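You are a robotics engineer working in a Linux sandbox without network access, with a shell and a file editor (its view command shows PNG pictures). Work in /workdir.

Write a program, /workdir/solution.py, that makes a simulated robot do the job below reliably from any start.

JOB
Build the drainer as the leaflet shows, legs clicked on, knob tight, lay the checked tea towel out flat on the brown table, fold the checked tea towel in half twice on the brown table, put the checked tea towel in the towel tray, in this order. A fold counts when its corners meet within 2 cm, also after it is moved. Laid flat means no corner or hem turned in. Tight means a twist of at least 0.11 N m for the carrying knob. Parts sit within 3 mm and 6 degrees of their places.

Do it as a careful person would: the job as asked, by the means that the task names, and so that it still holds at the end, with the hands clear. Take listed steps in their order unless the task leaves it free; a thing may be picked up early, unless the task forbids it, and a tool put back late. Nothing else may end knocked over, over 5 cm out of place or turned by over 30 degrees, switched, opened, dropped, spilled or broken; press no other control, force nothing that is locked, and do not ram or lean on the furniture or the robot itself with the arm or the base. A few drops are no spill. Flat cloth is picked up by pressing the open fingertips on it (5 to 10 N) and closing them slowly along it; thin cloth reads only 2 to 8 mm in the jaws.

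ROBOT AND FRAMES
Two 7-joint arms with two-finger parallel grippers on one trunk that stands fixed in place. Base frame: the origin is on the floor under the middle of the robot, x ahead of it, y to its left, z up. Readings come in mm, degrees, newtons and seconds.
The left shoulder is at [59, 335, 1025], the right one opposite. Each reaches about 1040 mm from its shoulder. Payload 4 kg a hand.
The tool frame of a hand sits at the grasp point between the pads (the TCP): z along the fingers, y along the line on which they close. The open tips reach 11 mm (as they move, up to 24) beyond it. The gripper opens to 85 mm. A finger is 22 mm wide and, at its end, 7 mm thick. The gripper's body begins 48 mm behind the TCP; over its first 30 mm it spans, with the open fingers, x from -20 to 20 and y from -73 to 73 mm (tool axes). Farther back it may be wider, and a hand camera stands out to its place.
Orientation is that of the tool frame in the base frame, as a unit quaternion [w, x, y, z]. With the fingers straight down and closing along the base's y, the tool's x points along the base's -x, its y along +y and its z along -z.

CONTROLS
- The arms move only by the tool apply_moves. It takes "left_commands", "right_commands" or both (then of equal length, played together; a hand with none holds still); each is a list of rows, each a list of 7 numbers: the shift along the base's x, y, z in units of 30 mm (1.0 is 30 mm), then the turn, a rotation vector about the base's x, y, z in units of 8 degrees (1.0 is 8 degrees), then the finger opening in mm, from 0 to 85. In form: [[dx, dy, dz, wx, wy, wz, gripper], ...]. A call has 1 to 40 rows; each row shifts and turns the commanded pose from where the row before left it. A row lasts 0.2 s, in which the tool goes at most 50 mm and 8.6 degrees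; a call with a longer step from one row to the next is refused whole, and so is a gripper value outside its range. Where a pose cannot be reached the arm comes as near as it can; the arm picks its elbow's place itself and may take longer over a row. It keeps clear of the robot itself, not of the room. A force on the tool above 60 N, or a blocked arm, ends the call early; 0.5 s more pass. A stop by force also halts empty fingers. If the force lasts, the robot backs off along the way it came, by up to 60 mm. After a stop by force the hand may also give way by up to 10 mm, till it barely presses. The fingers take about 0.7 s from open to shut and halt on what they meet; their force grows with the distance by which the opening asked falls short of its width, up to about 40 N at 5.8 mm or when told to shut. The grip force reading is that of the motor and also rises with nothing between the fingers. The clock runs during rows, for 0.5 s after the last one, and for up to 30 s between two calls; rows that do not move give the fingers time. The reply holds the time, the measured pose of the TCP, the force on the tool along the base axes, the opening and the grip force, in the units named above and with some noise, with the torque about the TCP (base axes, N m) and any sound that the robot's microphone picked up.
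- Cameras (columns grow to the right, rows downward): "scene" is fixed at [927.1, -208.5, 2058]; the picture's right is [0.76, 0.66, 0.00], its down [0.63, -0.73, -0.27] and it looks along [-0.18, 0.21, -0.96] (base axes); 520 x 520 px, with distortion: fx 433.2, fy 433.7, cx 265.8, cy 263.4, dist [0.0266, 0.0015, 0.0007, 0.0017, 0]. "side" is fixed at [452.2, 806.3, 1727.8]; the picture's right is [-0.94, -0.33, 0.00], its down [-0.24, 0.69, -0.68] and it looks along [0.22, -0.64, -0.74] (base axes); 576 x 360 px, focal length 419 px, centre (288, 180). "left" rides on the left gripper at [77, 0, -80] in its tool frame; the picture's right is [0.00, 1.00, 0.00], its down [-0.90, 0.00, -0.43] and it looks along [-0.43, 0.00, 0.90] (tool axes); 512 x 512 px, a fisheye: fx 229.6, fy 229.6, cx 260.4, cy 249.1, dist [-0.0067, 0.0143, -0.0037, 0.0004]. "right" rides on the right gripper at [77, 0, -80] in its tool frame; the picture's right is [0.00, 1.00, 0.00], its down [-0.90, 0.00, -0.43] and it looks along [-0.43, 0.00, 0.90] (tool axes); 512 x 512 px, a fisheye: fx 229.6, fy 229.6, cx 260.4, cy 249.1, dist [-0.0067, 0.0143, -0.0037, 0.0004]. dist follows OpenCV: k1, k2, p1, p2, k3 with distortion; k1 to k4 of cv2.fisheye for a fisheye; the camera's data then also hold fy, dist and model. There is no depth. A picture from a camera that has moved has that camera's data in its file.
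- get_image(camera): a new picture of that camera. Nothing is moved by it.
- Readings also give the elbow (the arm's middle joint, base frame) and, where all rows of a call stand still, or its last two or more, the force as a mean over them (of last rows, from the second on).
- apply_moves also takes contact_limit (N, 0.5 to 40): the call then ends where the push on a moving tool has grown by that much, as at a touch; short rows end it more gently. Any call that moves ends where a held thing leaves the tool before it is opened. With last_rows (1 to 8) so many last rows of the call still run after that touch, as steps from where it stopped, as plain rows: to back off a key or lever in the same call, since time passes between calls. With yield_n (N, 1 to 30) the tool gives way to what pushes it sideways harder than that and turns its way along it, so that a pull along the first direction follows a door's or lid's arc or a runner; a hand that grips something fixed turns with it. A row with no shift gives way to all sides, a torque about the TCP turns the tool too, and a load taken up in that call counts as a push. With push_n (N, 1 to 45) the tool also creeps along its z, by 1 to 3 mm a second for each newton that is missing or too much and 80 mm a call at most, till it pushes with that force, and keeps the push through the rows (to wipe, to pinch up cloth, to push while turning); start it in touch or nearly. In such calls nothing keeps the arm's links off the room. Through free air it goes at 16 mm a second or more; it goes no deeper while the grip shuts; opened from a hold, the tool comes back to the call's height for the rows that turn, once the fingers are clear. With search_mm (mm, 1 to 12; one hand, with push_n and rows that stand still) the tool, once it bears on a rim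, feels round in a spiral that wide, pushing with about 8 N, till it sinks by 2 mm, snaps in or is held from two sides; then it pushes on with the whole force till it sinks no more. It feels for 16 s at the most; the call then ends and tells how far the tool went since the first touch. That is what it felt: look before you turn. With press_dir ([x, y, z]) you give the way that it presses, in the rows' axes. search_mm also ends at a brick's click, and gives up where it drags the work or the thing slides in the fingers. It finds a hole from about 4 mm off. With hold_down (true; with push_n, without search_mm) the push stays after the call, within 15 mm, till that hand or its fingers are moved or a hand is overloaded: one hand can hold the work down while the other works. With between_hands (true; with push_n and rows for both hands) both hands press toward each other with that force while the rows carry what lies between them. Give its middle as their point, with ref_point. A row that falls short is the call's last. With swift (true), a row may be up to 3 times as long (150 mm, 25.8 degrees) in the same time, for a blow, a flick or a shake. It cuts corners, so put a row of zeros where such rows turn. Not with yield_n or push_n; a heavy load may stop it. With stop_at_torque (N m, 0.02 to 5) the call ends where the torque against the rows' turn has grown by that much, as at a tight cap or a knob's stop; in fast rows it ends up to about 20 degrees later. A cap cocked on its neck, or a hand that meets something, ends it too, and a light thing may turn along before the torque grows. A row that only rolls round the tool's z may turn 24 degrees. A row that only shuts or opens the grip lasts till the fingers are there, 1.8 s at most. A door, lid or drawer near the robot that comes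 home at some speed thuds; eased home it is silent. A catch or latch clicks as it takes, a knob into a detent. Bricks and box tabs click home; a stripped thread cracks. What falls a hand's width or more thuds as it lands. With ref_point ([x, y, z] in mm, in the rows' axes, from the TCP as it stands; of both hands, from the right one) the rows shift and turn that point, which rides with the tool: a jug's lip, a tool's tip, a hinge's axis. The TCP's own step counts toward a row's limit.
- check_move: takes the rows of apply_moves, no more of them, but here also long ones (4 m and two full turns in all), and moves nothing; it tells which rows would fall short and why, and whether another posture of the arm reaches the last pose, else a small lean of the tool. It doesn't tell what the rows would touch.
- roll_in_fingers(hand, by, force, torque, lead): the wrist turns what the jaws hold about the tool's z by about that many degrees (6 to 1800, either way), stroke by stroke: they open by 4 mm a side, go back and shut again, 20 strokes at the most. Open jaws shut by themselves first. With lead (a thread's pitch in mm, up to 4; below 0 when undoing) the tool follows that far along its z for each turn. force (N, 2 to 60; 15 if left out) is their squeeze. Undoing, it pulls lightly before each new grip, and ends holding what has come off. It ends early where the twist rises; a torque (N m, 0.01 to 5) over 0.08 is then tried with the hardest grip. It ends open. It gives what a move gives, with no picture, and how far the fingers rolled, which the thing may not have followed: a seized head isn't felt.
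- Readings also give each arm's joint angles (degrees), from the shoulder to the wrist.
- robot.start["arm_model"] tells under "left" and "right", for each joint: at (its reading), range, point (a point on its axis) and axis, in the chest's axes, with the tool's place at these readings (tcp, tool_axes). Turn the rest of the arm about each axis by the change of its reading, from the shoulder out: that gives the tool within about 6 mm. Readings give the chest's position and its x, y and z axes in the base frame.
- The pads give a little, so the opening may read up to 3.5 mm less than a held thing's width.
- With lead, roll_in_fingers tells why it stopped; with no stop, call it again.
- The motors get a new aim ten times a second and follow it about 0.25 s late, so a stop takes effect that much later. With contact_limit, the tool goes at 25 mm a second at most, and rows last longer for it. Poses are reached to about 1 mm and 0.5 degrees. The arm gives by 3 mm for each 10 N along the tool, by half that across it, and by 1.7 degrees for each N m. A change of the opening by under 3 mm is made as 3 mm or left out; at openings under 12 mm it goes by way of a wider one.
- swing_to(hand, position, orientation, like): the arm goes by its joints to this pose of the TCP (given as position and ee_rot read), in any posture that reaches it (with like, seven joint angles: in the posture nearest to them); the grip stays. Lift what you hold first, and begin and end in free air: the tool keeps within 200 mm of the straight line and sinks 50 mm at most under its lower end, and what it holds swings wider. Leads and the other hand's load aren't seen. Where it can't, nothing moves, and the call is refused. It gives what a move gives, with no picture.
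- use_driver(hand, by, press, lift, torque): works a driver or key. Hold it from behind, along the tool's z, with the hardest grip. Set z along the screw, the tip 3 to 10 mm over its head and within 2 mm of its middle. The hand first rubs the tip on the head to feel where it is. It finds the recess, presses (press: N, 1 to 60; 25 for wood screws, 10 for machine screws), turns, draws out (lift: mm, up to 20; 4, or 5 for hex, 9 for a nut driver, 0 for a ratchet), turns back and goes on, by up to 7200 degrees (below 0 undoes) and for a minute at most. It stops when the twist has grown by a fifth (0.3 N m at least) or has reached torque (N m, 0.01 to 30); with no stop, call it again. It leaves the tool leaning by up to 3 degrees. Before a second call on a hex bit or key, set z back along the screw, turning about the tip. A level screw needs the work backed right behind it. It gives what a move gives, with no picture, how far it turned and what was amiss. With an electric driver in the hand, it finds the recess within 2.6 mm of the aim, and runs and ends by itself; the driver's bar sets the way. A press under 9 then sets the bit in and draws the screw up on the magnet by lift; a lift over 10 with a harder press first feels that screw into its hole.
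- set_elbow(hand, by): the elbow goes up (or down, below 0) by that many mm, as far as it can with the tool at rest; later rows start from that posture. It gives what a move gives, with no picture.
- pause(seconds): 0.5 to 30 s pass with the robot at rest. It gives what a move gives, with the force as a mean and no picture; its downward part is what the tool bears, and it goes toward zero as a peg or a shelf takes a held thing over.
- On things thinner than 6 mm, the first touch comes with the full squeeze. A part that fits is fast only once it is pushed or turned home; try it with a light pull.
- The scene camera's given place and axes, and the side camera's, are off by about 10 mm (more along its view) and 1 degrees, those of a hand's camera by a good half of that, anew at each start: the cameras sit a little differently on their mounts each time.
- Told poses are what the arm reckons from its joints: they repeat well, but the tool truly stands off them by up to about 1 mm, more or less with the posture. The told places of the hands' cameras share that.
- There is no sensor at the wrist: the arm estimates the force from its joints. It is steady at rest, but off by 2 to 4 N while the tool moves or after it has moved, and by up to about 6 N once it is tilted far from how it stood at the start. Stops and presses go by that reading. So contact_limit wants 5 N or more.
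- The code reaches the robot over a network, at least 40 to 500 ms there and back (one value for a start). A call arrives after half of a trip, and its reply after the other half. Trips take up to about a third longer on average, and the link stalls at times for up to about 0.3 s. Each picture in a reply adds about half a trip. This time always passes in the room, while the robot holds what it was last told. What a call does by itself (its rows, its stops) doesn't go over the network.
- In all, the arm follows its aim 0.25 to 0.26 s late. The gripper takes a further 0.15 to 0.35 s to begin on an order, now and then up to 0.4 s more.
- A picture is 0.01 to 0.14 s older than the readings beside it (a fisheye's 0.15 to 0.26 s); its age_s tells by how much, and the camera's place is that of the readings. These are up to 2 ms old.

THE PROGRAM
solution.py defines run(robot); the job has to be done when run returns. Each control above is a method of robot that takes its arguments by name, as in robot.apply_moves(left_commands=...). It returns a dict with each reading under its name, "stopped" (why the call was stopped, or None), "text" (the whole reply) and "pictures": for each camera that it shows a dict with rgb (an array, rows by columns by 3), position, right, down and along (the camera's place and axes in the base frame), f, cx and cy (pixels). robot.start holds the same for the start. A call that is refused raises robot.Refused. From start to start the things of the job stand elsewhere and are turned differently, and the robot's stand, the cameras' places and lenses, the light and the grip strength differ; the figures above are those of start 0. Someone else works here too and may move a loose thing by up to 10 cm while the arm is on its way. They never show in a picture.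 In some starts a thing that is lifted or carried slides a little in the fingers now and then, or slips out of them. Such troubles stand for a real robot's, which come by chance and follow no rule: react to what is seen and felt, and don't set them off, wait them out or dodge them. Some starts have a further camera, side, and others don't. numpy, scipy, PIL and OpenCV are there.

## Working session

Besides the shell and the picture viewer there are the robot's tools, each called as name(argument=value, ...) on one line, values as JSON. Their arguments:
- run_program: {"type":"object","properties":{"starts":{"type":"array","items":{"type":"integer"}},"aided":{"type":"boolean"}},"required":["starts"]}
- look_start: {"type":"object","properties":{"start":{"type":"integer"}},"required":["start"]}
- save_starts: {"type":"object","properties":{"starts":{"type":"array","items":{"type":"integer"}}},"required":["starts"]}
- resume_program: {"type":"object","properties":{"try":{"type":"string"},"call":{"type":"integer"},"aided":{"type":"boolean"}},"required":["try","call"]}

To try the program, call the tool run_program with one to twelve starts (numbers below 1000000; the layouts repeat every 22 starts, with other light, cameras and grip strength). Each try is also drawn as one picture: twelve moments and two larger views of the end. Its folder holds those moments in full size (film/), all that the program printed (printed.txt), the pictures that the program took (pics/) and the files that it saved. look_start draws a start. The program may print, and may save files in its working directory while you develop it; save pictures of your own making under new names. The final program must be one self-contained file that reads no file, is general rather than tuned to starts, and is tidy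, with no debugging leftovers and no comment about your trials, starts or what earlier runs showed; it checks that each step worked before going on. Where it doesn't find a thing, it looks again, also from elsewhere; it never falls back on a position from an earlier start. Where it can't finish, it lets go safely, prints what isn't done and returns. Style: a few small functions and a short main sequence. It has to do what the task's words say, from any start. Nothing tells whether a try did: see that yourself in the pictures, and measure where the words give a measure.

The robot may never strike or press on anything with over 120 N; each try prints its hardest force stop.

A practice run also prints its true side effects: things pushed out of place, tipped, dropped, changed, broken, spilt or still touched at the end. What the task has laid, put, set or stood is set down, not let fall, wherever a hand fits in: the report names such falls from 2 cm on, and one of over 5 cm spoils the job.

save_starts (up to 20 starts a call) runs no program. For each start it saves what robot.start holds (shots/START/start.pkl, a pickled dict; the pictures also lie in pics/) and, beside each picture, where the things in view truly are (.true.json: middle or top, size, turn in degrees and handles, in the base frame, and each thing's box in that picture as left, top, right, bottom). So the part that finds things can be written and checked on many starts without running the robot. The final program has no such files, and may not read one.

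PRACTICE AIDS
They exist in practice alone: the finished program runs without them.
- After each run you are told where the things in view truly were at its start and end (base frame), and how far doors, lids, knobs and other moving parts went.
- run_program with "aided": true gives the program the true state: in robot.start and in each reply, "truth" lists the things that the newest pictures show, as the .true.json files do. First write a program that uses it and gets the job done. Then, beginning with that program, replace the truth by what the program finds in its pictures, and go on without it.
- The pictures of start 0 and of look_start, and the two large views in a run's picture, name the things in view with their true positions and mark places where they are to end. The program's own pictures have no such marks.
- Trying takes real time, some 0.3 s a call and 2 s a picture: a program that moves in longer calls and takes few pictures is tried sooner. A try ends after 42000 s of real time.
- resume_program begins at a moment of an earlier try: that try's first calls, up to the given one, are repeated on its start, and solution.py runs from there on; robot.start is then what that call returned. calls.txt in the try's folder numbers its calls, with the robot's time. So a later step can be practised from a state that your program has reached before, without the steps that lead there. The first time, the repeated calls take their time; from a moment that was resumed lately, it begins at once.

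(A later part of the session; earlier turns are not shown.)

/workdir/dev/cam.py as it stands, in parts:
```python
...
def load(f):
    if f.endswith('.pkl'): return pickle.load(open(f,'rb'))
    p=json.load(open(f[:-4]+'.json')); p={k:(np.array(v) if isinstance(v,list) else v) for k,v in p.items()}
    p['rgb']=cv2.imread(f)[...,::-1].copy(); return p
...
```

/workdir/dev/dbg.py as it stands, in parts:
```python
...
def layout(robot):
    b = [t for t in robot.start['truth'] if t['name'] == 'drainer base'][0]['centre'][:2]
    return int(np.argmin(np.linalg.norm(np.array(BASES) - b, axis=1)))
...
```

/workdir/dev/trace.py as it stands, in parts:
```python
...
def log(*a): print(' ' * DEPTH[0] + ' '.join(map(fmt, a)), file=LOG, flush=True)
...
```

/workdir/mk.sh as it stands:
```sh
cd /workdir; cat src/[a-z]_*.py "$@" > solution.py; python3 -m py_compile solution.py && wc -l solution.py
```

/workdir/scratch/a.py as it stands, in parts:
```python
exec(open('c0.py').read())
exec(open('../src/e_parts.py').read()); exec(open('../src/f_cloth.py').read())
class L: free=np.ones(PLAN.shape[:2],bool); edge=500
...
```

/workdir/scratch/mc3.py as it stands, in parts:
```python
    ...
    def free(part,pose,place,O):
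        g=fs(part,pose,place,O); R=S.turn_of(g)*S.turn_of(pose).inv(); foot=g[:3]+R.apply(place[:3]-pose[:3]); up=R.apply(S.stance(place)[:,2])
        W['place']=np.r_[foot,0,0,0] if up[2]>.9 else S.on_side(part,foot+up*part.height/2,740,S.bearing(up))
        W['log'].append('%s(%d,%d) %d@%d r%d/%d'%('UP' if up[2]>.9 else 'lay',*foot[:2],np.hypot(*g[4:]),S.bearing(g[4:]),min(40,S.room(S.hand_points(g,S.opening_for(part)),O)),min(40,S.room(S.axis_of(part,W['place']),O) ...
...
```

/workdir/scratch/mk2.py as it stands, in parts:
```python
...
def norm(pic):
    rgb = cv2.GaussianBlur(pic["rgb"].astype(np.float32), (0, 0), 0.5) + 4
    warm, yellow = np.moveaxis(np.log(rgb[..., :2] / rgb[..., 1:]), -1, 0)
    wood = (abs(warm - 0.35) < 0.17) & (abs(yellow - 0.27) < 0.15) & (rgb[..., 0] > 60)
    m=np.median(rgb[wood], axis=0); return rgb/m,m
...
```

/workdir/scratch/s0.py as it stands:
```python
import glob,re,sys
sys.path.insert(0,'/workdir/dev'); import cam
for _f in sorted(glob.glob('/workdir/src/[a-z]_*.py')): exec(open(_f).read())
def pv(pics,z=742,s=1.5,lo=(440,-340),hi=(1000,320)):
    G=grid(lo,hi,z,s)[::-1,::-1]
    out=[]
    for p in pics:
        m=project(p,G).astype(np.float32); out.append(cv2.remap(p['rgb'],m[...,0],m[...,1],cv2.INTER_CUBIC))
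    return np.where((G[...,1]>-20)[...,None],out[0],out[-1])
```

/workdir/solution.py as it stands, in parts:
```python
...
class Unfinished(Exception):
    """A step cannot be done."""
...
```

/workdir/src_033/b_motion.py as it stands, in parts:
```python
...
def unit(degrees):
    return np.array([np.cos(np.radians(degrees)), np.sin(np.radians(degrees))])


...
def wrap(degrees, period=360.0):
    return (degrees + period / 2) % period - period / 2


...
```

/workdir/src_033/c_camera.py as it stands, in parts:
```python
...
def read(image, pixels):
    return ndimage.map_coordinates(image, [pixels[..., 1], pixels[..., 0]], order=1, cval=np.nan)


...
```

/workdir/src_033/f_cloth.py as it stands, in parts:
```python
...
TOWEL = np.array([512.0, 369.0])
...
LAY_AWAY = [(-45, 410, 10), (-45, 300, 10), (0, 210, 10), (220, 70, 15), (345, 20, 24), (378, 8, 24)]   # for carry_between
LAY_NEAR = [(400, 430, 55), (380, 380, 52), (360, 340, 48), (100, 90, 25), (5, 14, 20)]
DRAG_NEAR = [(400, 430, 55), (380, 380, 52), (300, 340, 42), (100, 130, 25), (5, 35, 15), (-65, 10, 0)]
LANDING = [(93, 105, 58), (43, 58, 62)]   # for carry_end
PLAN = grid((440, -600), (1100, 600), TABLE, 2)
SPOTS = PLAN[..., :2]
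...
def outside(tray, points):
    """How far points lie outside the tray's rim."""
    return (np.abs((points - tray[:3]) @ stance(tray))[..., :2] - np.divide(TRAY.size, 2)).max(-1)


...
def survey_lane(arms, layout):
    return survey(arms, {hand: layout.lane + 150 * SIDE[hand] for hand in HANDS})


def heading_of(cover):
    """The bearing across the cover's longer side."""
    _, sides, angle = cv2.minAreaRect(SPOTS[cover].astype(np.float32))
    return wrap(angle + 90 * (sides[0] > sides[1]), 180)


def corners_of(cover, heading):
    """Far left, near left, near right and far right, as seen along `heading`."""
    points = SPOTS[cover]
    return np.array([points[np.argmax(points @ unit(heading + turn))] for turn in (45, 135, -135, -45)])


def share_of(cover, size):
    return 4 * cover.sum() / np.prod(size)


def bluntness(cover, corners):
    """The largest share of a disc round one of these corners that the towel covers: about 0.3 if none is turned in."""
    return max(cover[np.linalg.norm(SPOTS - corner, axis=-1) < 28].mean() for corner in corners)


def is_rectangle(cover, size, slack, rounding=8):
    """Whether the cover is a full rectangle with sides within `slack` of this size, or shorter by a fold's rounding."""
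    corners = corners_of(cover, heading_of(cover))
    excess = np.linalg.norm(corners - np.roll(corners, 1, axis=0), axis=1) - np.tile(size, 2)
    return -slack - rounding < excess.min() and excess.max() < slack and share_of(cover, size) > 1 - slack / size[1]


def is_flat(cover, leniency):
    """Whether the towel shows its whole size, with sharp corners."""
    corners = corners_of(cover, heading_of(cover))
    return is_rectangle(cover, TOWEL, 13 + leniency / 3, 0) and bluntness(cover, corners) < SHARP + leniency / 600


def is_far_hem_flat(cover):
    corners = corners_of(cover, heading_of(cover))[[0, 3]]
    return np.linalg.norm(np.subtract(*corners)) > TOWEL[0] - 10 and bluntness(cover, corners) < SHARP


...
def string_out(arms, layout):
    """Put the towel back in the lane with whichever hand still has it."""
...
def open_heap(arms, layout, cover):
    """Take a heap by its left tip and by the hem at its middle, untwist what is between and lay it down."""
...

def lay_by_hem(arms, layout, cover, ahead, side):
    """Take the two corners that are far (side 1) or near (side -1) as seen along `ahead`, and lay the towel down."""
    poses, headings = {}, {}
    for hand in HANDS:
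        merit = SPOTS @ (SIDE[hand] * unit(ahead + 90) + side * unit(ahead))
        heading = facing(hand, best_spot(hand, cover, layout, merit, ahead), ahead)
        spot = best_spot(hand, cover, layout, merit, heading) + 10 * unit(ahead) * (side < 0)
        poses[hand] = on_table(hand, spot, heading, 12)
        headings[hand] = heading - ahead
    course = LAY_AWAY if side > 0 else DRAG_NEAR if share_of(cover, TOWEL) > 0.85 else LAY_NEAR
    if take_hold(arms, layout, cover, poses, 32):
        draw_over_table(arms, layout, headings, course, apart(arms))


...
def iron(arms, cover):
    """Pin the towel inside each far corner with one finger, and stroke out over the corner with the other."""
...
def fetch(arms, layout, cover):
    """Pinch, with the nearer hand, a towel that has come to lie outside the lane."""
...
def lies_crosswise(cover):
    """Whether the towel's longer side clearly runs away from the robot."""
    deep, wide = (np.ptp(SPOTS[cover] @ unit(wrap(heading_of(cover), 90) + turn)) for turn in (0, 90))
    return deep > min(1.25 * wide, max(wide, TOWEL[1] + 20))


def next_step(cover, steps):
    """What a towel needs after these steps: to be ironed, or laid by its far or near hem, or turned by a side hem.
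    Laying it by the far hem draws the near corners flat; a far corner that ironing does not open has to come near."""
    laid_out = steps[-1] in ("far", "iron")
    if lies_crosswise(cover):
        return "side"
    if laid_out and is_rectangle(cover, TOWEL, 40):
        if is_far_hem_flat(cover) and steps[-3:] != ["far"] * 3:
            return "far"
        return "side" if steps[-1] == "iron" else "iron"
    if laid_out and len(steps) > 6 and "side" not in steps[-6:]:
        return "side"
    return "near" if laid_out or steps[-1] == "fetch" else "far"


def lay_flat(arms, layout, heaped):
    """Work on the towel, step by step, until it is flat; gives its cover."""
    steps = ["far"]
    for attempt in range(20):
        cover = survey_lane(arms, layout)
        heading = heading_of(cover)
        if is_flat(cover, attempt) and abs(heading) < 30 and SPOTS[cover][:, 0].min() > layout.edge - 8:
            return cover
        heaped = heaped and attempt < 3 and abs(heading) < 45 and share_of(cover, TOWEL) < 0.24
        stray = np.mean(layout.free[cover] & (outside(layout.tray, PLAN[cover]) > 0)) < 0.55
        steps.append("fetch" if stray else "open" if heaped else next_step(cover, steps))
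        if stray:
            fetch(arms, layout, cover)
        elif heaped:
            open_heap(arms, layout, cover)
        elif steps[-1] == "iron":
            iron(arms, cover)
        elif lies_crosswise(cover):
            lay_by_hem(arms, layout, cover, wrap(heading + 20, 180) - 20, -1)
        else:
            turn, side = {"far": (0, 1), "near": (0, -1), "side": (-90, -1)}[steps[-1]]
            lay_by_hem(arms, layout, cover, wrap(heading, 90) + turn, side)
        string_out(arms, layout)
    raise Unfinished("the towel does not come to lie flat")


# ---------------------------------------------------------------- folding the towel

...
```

```bash
cd /workdir; cat > scratch/fl2.py <<'E'
import re,glob,numpy as np
exec(open('/workdir/scratch/s0.py').read())
rows=[]
for d in sorted(glob.glob('/workdir/runs/03[0-3]_start*')):
    try: L=open(d+'/log.txt').read().split('\n')
    except: continue
    n=None
    for l in L:
        l=l.strip()
        if m:=re.match(r'SURVEY (\d+)',l): n=int(m[1])
        elif (m:=re.match(r'TRUE survey (\S+) top (\d+) open (\S+)',l)) and n:
            E=np.array(eval(m[1]),float)
            try: c=np.load(f'{d}/cover{n:02d}.npz')['c']
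            except: continue
            if share_of(c,TOWEL)<0.85: continue
            need=next((k for k in range(40) if is_flat(c,k)),99)
            outs=[unit(wrap(heading_of(c),90)+a) for a in (45,135,-135,-45)]
            I=[int(np.argmax(E[:,:2]@o)) for o in outs]
            D=[(SPOTS[c]@o).max()-E[i,:2]@o for i,o in zip(I,outs)]
            S=[np.linalg.norm(E[I[k]]-E[I[k-1]]) for k in range(4)]
            K=corners_of(c,heading_of(c))
            if need<30 or max(D)<5: rows.append((need,d[-12:],n,int(max(D)),np.int32(S).tolist(),m[2],m[3],np.int32(np.linalg.norm(K-np.roll(K,1,0),axis=1)).tolist(),round(share_of(c,TOWEL),3),round(bluntness(c,K),3)))
for r in sorted(rows): print(*r)
E
python scratch/fl2.py
```

```text
0 030_start222 5 -1 [513, 365, 514, 372] 749 0.99 [508, 362, 512, 368] 1.017 0.317
0 030_start224 3 -2 [512, 375, 510, 371] 748 1.0 [508, 370, 506, 368] 1.016 0.32
0 030_start225 3 0 [507, 371, 515, 368] 751 0.99 [504, 370, 512, 366] 1.018 0.33
0 030_start227 5 4 [508, 373, 512, 372] 749 0.99 [510, 376, 514, 364] 1.022 0.325
0 030_start228 5 2 [509, 373, 514, 371] 748 1.0 [508, 374, 512, 368] 1.025 0.315
0 031_start222 3 -1 [508, 375, 510, 367] 746 0.98 [508, 372, 504, 362] 1.011 0.337
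0 031_start223 3 -1 [515, 373, 510, 370] 748 0.99 [512, 368, 508, 370] 1.021 0.333
0 031_start230 3 -1 [509, 371, 515, 370] 746 1.0 [506, 368, 512, 366] 1.021 0.315
0 031_start230 5 0 [513, 371, 514, 366] 749 1.0 [514, 366, 512, 360] 1.018 0.317
0 031_start230 6 -2 [513, 371, 514, 369] 746 1.0 [510, 368, 508, 362] 1.019 0.32
0 031_start230 7 -1 [512, 370, 515, 370] 747 1.0 [508, 368, 510, 366] 1.018 0.32
0 031_start232 3 0 [508, 371, 515, 363] 747 0.98 [504, 370, 510, 364] 1.008 0.309
0 031_start232 4 4 [510, 371, 513, 368] 746 0.99 [514, 374, 510, 364] 1.013 0.299
0 031_start232 5 -1 [513, 371, 516, 374] 746 1.0 [506, 368, 512, 372] 1.019 0.31
0 031_start232 6 0 [509, 372, 517, 373] 747 0.99 [506, 372, 512, 372] 1.018 0.292
0 031_start233 5 2 [511, 363, 513, 370] 749 0.99 [508, 368, 508, 366] 1.014 0.302
0 031_start233 8 0 [513, 368, 512, 374] 748 1.0 [512, 368, 508, 368] 1.017 0.309
0 031_start233 9 0 [507, 365, 512, 366] 749 0.98 [506, 364, 512, 361] 1.002 0.305
0 031_start233 10 0 [511, 369, 513, 374] 746 0.99 [508, 372, 508, 368] 1.015 0.307
0 031_start235 3 0 [513, 369, 513, 371] 749 0.99 [508, 366, 512, 364] 1.015 0.328
0 031_start235 4 0 [513, 375, 512, 368] 748 0.99 [506, 374, 510, 360] 1.013 0.325
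0 031_start235 6 0 [512, 372, 513, 368] 748 0.99 [506, 370, 512, 360] 1.012 0.307
0 031_start235 7 0 [513, 374, 511, 370] 748 0.99 [506, 372, 508, 364] 1.013 0.314
0 031_start237 3 0 [513, 370, 515, 371] 751 0.99 [510, 370, 512, 368] 1.019 0.323
0 031_start237 4 0 [510, 371, 512, 374] 750 1.0 [508, 370, 512, 368] 1.02 0.317
0 031_start237 7 0 [514, 369, 516, 373] 747 0.99 [510, 370, 512, 368] 1.026 0.332
0 031_start237 11 -1 [509, 373, 515, 375] 747 0.99 [506, 370, 514, 370] 1.023 0.323
0 031_start238 3 0 [512, 369, 513, 372] 748 0.99 [510, 368, 510, 370] 1.02 0.314
0 031_start239 5 2 [513, 365, 511, 373] 749 0.99 [510, 368, 510, 368] 1.021 0.302
0 031_start239 6 0 [508, 369, 510, 374] 748 0.99 [504, 370, 508, 370] 1.014 0.315
0 031_start239 8 7 [498, 371, 510, 372] 756 0.97 [502, 374, 510, 368] 0.994 0.287
0 031_start239 9 -1 [508, 373, 511, 371] 748 0.99 [504, 372, 508, 366] 1.015 0.32
0 032_start224 3 4 [511, 370, 503, 370] 750 0.99 [504, 372, 506, 366] 1.015 0.328
0 032_start226 3 0 [503, 372, 510, 369] 750 0.99 [499, 371, 510, 366] 1.019 0.32
0 032_start228 11 8 [500, 356, 512, 372] 764 0.97 [502, 364, 512, 370] 0.989 0.327
0 032_start232 3 16 [506, 359, 513, 370] 761 0.98 [512, 373, 512, 367] 1.013 0.328
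0 032_start233 3 0 [510, 375, 511, 364] 748 0.99 [507, 375, 508, 359] 1.013 0.309
0 032_start233 4 0 [511, 367, 512, 369] 751 0.99 [506, 364, 510, 366] 1.013 0.315
0 032_start233 5 0 [509, 374, 510, 366] 748 0.99 [507, 370, 509, 362] 1.012 0.314
0 032_start233 6 0 [507, 376, 508, 367] 747 0.99 [502, 374, 506, 364] 1.009 0.319
0 032_start233 7 0 [511, 374, 512, 367] 748 0.99 [507, 371, 512, 363] 1.017 0.327
0 032_start233 8 0 [507, 368, 511, 371] 748 0.99 [504, 364, 508, 366] 1.011 0.323
0 032_start235 3 5 [515, 368, 509, 371] 748 0.98 [514, 372, 508, 366] 1.02 0.32
0 032_start238 3 5 [512, 370, 515, 372] 749 1.0 [511, 376, 512, 370] 1.024 0.309
0 032_start239 3 -1 [513, 372, 510, 371] 749 0.99 [509, 370, 507, 368] 1.013 0.297
0 032_start239 9 0 [505, 362, 511, 372] 749 0.98 [503, 362, 509, 367] 1.003 0.299
0 032_start239 10 0 [502, 370, 510, 371] 756 0.96 [500, 368, 508, 368] 0.992 0.292
0 30_start1004 3 2 [512, 372, 509, 368] 749 0.97 [510, 372, 508, 364] 1.013 0.296
0 30_start1005 3 0 [514, 369, 512, 370] 750 0.99 [508, 368, 510, 368] 1.017 0.31
0 30_start1010 3 0 [510, 372, 509, 369] 748 0.99 [504, 370, 508, 364] 1.019 0.328
0 31_start1001 3 0 [514, 371, 510, 364] 749 0.99 [510, 372, 508, 362] 1.016 0.312
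2 031_start235 5 0 [513, 370, 514, 359] 751 0.98 [506, 369, 511, 355] 1.003 0.297
3 030_start227 18 5 [501, 368, 509, 372] 755 0.98 [498, 378, 510, 370] 1.018 0.33
3 032_start228 16 7 [497, 361, 513, 367] 756 0.97 [498, 366, 514, 367] 0.991 0.323
6 030_start223 7 5 [506, 352, 513, 370] 753 0.98 [504, 357, 511, 368] 1.013 0.358
7 033_start237 12 1 [512, 362, 500, 373] 751 0.98 [510, 356, 504, 366] 1.015 0.36
8 030_start224 8 0 [508, 362, 506, 361] 751 0.99 [502, 360, 504, 364] 1.01 0.361
8 032_start233 9 0 [506, 367, 512, 357] 754 0.97 [502, 365, 509, 353] 0.998 0.305
9 030_start223 3 4 [509, 372, 509, 354] 754 0.99 [514, 370, 508, 356] 1.02 0.363
9 030_start228 3 0 [505, 374, 513, 361] 750 0.98 [496, 376, 512, 362] 1.016 0.319
14 031_start237 9 11 [483, 368, 515, 375] 765 0.94 [494, 369, 512, 370] 0.972 0.309
15 030_start226 3 11 [493, 368, 512, 349] 749 0.99 [494, 368, 510, 361] 1.014 0.342
20 030_start226 5 8 [497, 374, 509, 352] 750 0.99 [508, 372, 504, 350] 1.011 0.381
20 030_start226 7 10 [497, 374, 514, 354] 746 0.99 [510, 372, 510, 352] 1.022 0.381
21 032_start228 10 12 [504, 355, 486, 367] 755 0.94 [510, 368, 492, 368] 0.971 0.314
21 033_start239 6 17 [476, 373, 506, 347] 758 0.94 [492, 372, 502, 352] 0.96 0.302
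26 032_start222 3 6 [487, 368, 512, 352] 757 0.97 [490, 364, 510, 360] 1.008 0.369
26 033_start237 6 -1 [503, 369, 511, 369] 755 1.0 [498, 366, 508, 364] 1.02 0.391
27 030_start226 11 4 [492, 369, 509, 360] 753 0.97 [490, 372, 504, 370] 1.009 0.383
29 031_start237 10 0 [495, 368, 504, 375] 759 0.96 [492, 366, 504, 370] 0.989 0.396
32 033_start244 14 1 [485, 372, 505, 368] 757 0.99 [488, 370, 502, 369] 1.019 0.33
33 033_start254 3 0 [491, 374, 507, 370] 757 0.97 [488, 370, 506, 364] 1.0 0.304
36 033_start260 5 0 [500, 364, 494, 347] 760 0.93 [498, 360, 492, 344] 0.955 0.322
99 030_start224 10 1 [490, 371, 510, 368] 758 0.98 [481, 369, 507, 376] 1.009 0.317
99 030_start225 2 0 [513, 328, 463, 347] 768 0.86 [510, 332, 472, 320] 0.876 0.389
99 031_start230 4 -1 [509, 344, 510, 334] 762 0.92 [506, 342, 506, 330] 0.945 0.325
99 031_start233 6 3 [513, 339, 513, 310] 765 0.9 [510, 344, 511, 306] 0.917 0.312
99 031_start237 2 -1 [515, 325, 489, 329] 750 0.87 [516, 306, 480, 318] 0.867 0.342
99 031_start237 5 0 [509, 355, 508, 308] 764 0.89 [506, 354, 506, 308] 0.917 0.314
99 031_start237 8 1 [470, 367, 515, 377] 765 0.94 [472, 363, 514, 372] 0.973 0.315
99 031_start238 4 0 [480, 371, 514, 357] 760 0.93 [480, 370, 511, 353] 0.956 0.302
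99 031_start238 5 0 [472, 370, 513, 368] 756 0.93 [473, 368, 511, 363] 0.957 0.294
99 031_start239 7 1 [472, 363, 511, 374] 763 0.94 [472, 364, 507, 368] 0.961 0.31
99 032_start226 14 4 [499, 339, 511, 354] 762 0.95 [498, 342, 510, 358] 0.984 0.368
99 033_start244 2 4 [514, 352, 454, 320] 760 0.87 [512, 344, 452, 308] 0.863 0.32
99 033_start260 4 0 [412, 335, 479, 339] 775 0.84 [411, 334, 478, 337] 0.862 0.394
99 30_start1005 2 1 [513, 322, 454, 348] 765 0.84 [508, 326, 462, 330] 0.858 0.369
```

```bash
cd /workdir; python - <<'E'
p='src/f_cloth.py'; s=open(p).read()
def rep(a,b):
    global s
    assert s.count(a)==1,a
    s=s.replace(a,b)
rep('''DRAG_NEAR = [(400, 430, 55), (380, 380, 52), (300, 340, 42), (100, 130, 25), (5, 35, 15), (-65, 10, 0)]
''','''DRAG_NEAR = [(400, 430, 55), (380, 380, 52), (300, 340, 42), (100, 130, 25), (5, 35, 15), (-60, 10, 0),
             (-45, 70, 5), (10, 95, 10), (60, 18, 15)]   # back at the end: a hem let go beyond the edge pulls the rest off
''')
rep('''def lay_by_hem(arms, layout, cover, ahead, side):
    """Take the two corners that are far (side 1) or near (side -1) as seen along `ahead`, and lay the towel down."""''',
'''def lay_by_hem(arms, layout, cover, ahead, side, course):
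    """Take the two corners that are far (side 1) or near (side -1) as seen along `ahead`, and lay the towel down."""''')
rep('''    course = LAY_AWAY if side > 0 else DRAG_NEAR if share_of(cover, TOWEL) > 0.85 else LAY_NEAR
''','')
a=s.index('def next_step('); b=s.index('# ---------------------------------------------------------------- folding the towel')
s=s[:a]+'''def next_step(cover, steps):
    """What a towel needs after these steps: to be ironed, laid by its far or near hem, or turned over.
    Laying it by the far hem draws the near corners flat; turning it over brings near a far corner that stays turned in."""
    if steps[-1] not in ("far", "iron"):
        return "near" if steps[-1] == "fetch" else "far"
    if share_of(cover, TOWEL) < 0.65:
        return "near"
    if is_far_hem_flat(cover):
        return "over" if steps[-3:] == ["far"] * 3 else "far"
    return "iron" if steps[-1] == "far" and is_rectangle(cover, TOWEL, 40) else "over"


def lay_flat(arms, layout, heaped):
    """Work on the towel, step by step, until it is flat; gives its cover."""
    steps = ["far"]
    for attempt in range(24):
        cover = survey_lane(arms, layout)
        heading = heading_of(cover)
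        if is_flat(cover, attempt ** 2 / 24) and abs(heading) < 30 and SPOTS[cover][:, 0].min() > layout.edge - 8:
            return cover
        heaped = heaped and attempt < 3 and abs(heading) < 45 and share_of(cover, TOWEL) < 0.24
        stray = np.mean(layout.free[cover] & (outside(layout.tray, PLAN[cover]) > 0)) < 0.55
        step = "fetch" if stray else "open" if heaped else "turn" if lies_crosswise(cover) else next_step(cover, steps)
        if step == "fetch":
            fetch(arms, layout, cover)
        elif step == "open":
            open_heap(arms, layout, cover)
        elif step == "iron":
            iron(arms, cover)
        elif step == "turn":
            lay_by_hem(arms, layout, cover, wrap(heading + 20, 180) - 20, -1, LAY_NEAR)
        else:
            side, course = {"far": (1, LAY_AWAY), "over": (1, DRAG_NEAR), "near": (-1, LAY_NEAR)}[step]
            lay_by_hem(arms, layout, cover, wrap(heading, 90), side, course)
        string_out(arms, layout)
        steps.append(step)
    raise Unfinished("the towel does not come to lie flat")


'''+s[b:]
open(p,'w').write(s)
E
sh mk.sh; python scratch/t14.py | cut -c1-200 | head -90; python scratch/t11.py | tail -3 | cut -c1-200; python -m pyflakes solution.py 2>&1 | head; awk 'length>132' solution.py | wc -l
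```

```text
1701 solution.py
gather {'left': [791, 107, 743, 159, 18, -6]} 32 (2, 2)
pinch True
gather {'right': [774, -14, 742, -140, 10, 8]} 36 (2, 2)
pinch True
open_heap None
string_out None
next_step far
gather {'left': [818, 176, 742, 183, 11, 0], 'right': [838, -200, 742, -176, 14, 0]} 32 (2, 5)
gather {'right': [833, -195, 742, -176, 14, 0]} 40 (2, 0.1)
gather {'right': [829, -191, 742, -176, 14, 0]} 48 (2, 2)
pinch True
lay_by_hem None
string_out None
next_step over
gather {'left': [838, 192, 742, 183, 14, 0], 'right': [858, -216, 743, -176, 17, 0]} 32 (5, 5)
gather {'left': [834, 187, 742, 183, 14, 0], 'right': [854, -211, 743, -176, 17, 0]} 40 (0.1, 2)
gather {'left': [831, 182, 742, 183, 14, 0]} 48 (0.1, 2)
pinch False
lay_by_hem None
string_out None
gather {'left': [894, 122, 746, 134, 24, -25], 'right': [514, 114, 742, -267, 0, 11]} 32 (2, 2)
pinch True
lay_by_hem None
string_out None
next_step far
gather {'left': [842, 210, 742, 182, 14, 0], 'right': [880, -238, 743, -177, 20, 0]} 32 (2, 2)
pinch True
lay_by_hem None
string_out None
next_step iron
#113 l [831,187,791] q[6,67,0,42,-15,52,39] e[447,293,1185] r [841,-219,791] q[3,67,5,44,-27,50,54] e[448,-313,1186] 
#114 l [831,187,769] q[6,69,0,43,-15,50,40] e[451,293,1174] r [841,-219,769] q[3,69,4,44,-27,48,55] e[452,-313,1174] 
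#115 l [831,187,769] q[6,69,0,43,-15,50,40] e[451,293,1174] r [841,-219,769] q[3,69,4,44,-27,48,55] e[452,-313,1174] 
#116 l [859,216,758] q[3,75,1,30,-15,56,41] e[466,310,1130] r [871,-245,758] q[0,76,5,29,-27,56,53] e[468,-330,1124] 
#117 l [859,216,828] q[3,71,1,26,-15,64,39] e[457,310,1160] r [871,-245,828] q[0,71,6,27,-26,63,50] e[459,-329,1155] 
iron None
string_out None
next_step over
gather {'left': [842, 210, 742, 182, 14, 0], 'right': [880, -238, 743, -177, 20, 0]} 32 (2, 2)
pinch True
lay_by_hem None
string_out None
next_step far
gather {'left': [838, 192, 742, 183, 14, 0], 'right': [858, -216, 743, -176, 17, 0]} 32 (2, 2)
pinch True
lay_by_hem None
string_out None
gather {'left': [691, 222, 740, 92, 0, 0], 'right': [708, -262, 740, -87, 0, 0]} 36 (2, 2)
pinch True
string_out None
fold_lengthwise None
turn_strip None
jut_out [475.0268092  -55.7081956    1.14579255]
take_end (array([494.       , -55.7081956,   0.       ]), array([18.9731908 ,  0.        , -1.14579255]))
lay_end True
fold_across True
jut_out [475.02712666 -53.70667951   1.14579424]
take_end (array([494.        , -53.70667951,   0.        ]), array([18.97287334,  0.        , -1.14579424]))
#196 l [797,-339,1043] q[25,78,-63,33,79,5,60] e[436,163,1113] r [794,-508,1043] q[-39,66,-6,42,104,-82,6] e[353,-580,1194] {'left fast': 32}
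lay_end True
put_in_tray True
479.5999999999998 0
take_seated ['cup'] False [560 467 935 142   0   0]
put_on ['cup'] None [582 391 816 217   0   0]
[621. 420. 818.  -8.   0.   0.] 501.6000000000001 10.38636067
python3.13: No module named pyflakes
4
```

```bash
cd /workdir; cat dev/exp13.py; cat dev/trace.py; awk 'length>132' solution.py; cat rl.sh
```

```text
_run = run
def run(robot):
    robot = Spy(robot); STATE['cap'] = 3200
    try: _run(robot); log('DONE')
    except Exception as e: print('ERROR', repr(e)[:150]); log(traceback.format_exc())
    print('t', robot.t)


# ---------------------------------------------------------------- DEV ONLY
import functools, json, traceback
LOG = open("log.txt", "w"); DEPTH = [0]; STATE = {'pics': 0, 'truth': {}}
def fmt(x):
    if isinstance(x, (Part, Slab)): return x.name
    if isinstance(x, (Layout,)): return 'L(%.1f,%.1f,%s)' % (x.edge, x.lane, fmt(x.tray)) if not STATE.get('sv') else ''
    if isinstance(x, np.ndarray): return str(np.round(x, 1).tolist()).replace(' ', '') if x.size < 30 else '<%d>' % x.size
    if isinstance(x, (float, np.floating)): return '%.2f' % x
    if isinstance(x, (tuple, list)): return '(' + ','.join(map(fmt, x)) + ')'
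    if isinstance(x, dict): return '{' + ','.join('%s:%s' % (k, fmt(v)) for k, v in x.items()) + '}' if 'rgb' not in x else 'pic'
    return '' if isinstance(x, (Arms, Drainer)) else str(x)
def log(*a): print(' ' * DEPTH[0] + ' '.join(map(fmt, a)), file=LOG, flush=True)
def traced(name):
    f = globals()[name]
    @functools.wraps(f)
    def g(*a, **k):
        log('>', name, *a, k or ''); DEPTH[0] += 1
        try: r = f(*a, **k)
        finally: DEPTH[0] -= 1
        if r is not None: log('<', name, r)
        return r
    globals()[name] = g
def valued(name):
    f = globals()[name]
    def g(*a, **k):
        r = f(*a, **k); log('=', name, r); return r
    globals()[name] = g
class Spy:
    def __init__(s, robot): s.r = robot; s.start = robot.start; s.Refused = robot.Refused; s.n = 0; s.t = 0
    def __getattr__(s, name):
        def call(**k):
            if s.t > STATE.get('cap', 1e9): raise TimeoutError('cap')
            try: r = getattr(s.r, name)(**k)
            except s.Refused as e: log('REFUSED', name, str(e)[:300]); raise
            s.n += 1; s.t = r.get('time') or s.t
            if name == 'get_image':
                STATE['pics'] += 1; T = r.get('truth') or []
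                log('#%d' % s.n, 'pic', STATE['pics'], k['camera'])
                for t in T:
                    if 'own_corners' in t and STATE.get('cloth'): log('   towel', np.int32(t['own_corners']).tolist(), 'top', t['top_z'], str(t.get('lies_open')))
                json.dump(T, open('truth%03d.json' % STATE['pics'], 'w'))
            elif name != 'pause':
                extra = [l[:110] for l in r['text'].split('\n') if l and not l.startswith(('time', 'left_', 'right_', 'chest', 'stopped', '(left joints', '(right joints'))]
                opts = {a: b for a, b in k.items() if 'commands' not in a and a not in ('position', 'orientation', 'like')}
                for h in HANDS:
                    if h + '_commands' in k or k.get('hand') == h:
                        log('#%d' % s.n, '%.0fs' % s.t, h[0], np.array(r[h + '_position']), 'w', '%.1f/%.0f' % (r[h + '_width'], r[h + '_finger_force']), 'F', np.array(r[h + '_contact_force']), 'q' + str(np.int32(r[h + '_joint angles']).tolist()).replace(' ', ''), 'e%d' % r[h + '_elbow'][1], opts or '', (r['stopped'] or '')[:130].replace('the force on the tool changed by as much as was asked; the commanded pose now lies on the row', 'TOUCH'), extra or '')
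            return r
        return call
def guarded(robot, body):
    robot = Spy(robot)
    try: body(Arms(robot))
    except Unfinished as e: print('UNFINISHED', e); log('UNFINISHED', e)
    except Exception as e: print('ERROR', repr(e)[:150]); log(traceback.format_exc())
    print('t', robot.t)
        rim = [(78 * unit(side) + along * unit(side + 90), 4, self.slab.top) for side in range(0, 360, 90) for along in range(-78, 78, 8)]
    others = [(kind, p) for kind, p in seen if np.linalg.norm((axis_of(part, place) - p[:3])[:, :2], axis=1).min() > part.radius + 6]
        tip = axis_of(part, place).mean(0) + np.r_[(aside + part.radius * rising) * unit(heading), 11 * abs(rising) - part.radius - 5]
        yield part._replace(width=part.height), np.r_[tip, heading + 180, lean * unit(heading)], -3 - abs(aside) / 4 - np.random.rand()
# rl.sh RUN START : recovery digest
python3 - $1 $2 <<'P'
import re,sys
out=[]; t=0; part=None; T={}
name={'leg':'drainer leg','cup':'cutlery cup','knob':'carrying knob','ring':'marker ring','plate':'hole plate'}
I=lambda s:re.sub(r'\.\d+','',s).replace('-0,','0,').replace('-0]','0]')
for l in open(f'/workdir/runs/{sys.argv[1]}_start{sys.argv[2]}/log.txt'):
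    l=l.strip()
    if m:=re.match(r'#(\d+) (\d+)s',l): t=int(m[2]); c=m[1]
    if m:=re.match(r'> put_on +(\w+)',l): part=m[1]
    elif l.startswith('> put_plate_on'): part='plate'
    elif l.startswith('> lay_of_the'): out.append(f'\nCLOTH t{t}'); break
    elif m:=re.match(r'FORCED DROP (.*)',l): out.append(f'\nDROP {m[1]} t{t} #{c}')
    elif 'left the tool' in l and ' w ' in l and 'contact_limit' not in l and 'push_n' not in l: out.append(f'\nSLIP {part} t{t} #{c} '+I(re.search(r'\[\S+\]',l)[0]))
    elif m:=re.match(r'ALL (lost) (.*) (\[\S+\]) (\d+) (\S+)',l):
        if m[2]==name[part] and (int(m[4])>2 or part in('ring','plate','knob')): out.append(f'true{I(m[3])}/{m[4]}')
    elif m:=re.match(r'< find_stray \((\S+\]),',l): out.append('|'+I(m[1]))
    elif m:=re.match(r'= tilted_plate (\S+)',l): out.append('|'+I(m[1]))
    elif l.startswith('> find_stray'): out.append(f'f{t}'); rec=1
    elif m:=re.match(r'= best_grasp (\S+)',l):
        if out and out[-1][0]=='|': out.append('g'+I(m[1]))
    elif m:=re.match(r'= lower (\S+)',l):
        if out and out[-1][0] in 'gs|': out.append('low'+I(m[1]))
    elif m:=re.match(r'= free_spot (\S+)',l): out.append('s'+I(m[1]))
    elif l.startswith('< sink_in True') and out and not out[-1].startswith('OK'): out.append(f'OK{t}')
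    elif re.search('UNFIN|Error:|passed its limit|blocked',l): out.append('!!'+l[:30])
    if 'thud' in l: out.append('thud')
print(' '.join(out), 'END',t)
P
```

```bash
cd /workdir; sh mk.sh dev/trace.py dev/dtrace.py dev/ctrace.py dev/exp13.py; python -c "
import ast;ast.parse(open('solution.py').read())"; cat dev/dtrace.py | cut -c1-200; sed -i "s/elif m:=re.match(r'> lay_by_hem .\*> (\\\\S+) (\\\\S+)\$',l).*/elif m:=re.match(r'= next_step (\\\\w+)',l): out.append('|'+m[1])/" cl.sh; grep -n "next_step\|lay_by_hem" cl.sh
```

```text
1815 solution.py
for n in 'locate calibrate find_part find_stray recover set_aside pick_up put_on carry_over sink_in height_at click_leg_on try_plate recover_plate put_plate_on take_seated thread_has_caught move_stray
for n in 'fit_mount lying fallen best_grasp lower free_spot tilted_plate'.split(): valued(n)
_fit = fit
def fit(pic, thing, place, free, reaches):
    r = _fit(pic, thing, place, free, reaches)
    if reaches != (3, 2): log('= fit', thing, np.array(place, float), r, contrast(pic, thing, r[0][:3]) if isinstance(thing, Part) else '')
    return r
_standing = standing
def standing(pic, z):
    r = _standing(pic, z); log('= standing', z, [(k, p[:2]) for k, p in r]); return r
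def all_truth(A, tag):
    if 'truth' in A.robot.start:
        for t in A.robot.get_image(camera='scene')['truth']: log('ALL', tag, t['name'], np.array(t.get('centre', t.get('top', [0]))), t.get('tilt', ''), t.get('yaw', ''))
_recover, _recover_plate = recover, recover_plate
def recover(arms, part, drainer):
    all_truth(arms, 'lost'); r = _recover(arms, part, drainer); all_truth(arms, 'recovered'); return r
def recover_plate(arms, drainer, home):
    all_truth(arms, 'lost'); _recover_plate(arms, drainer, home); all_truth(arms, 'recovered')
11:    elif m:=re.match(r'= next_step (\w+)',l): out.append('|'+m[1])
```

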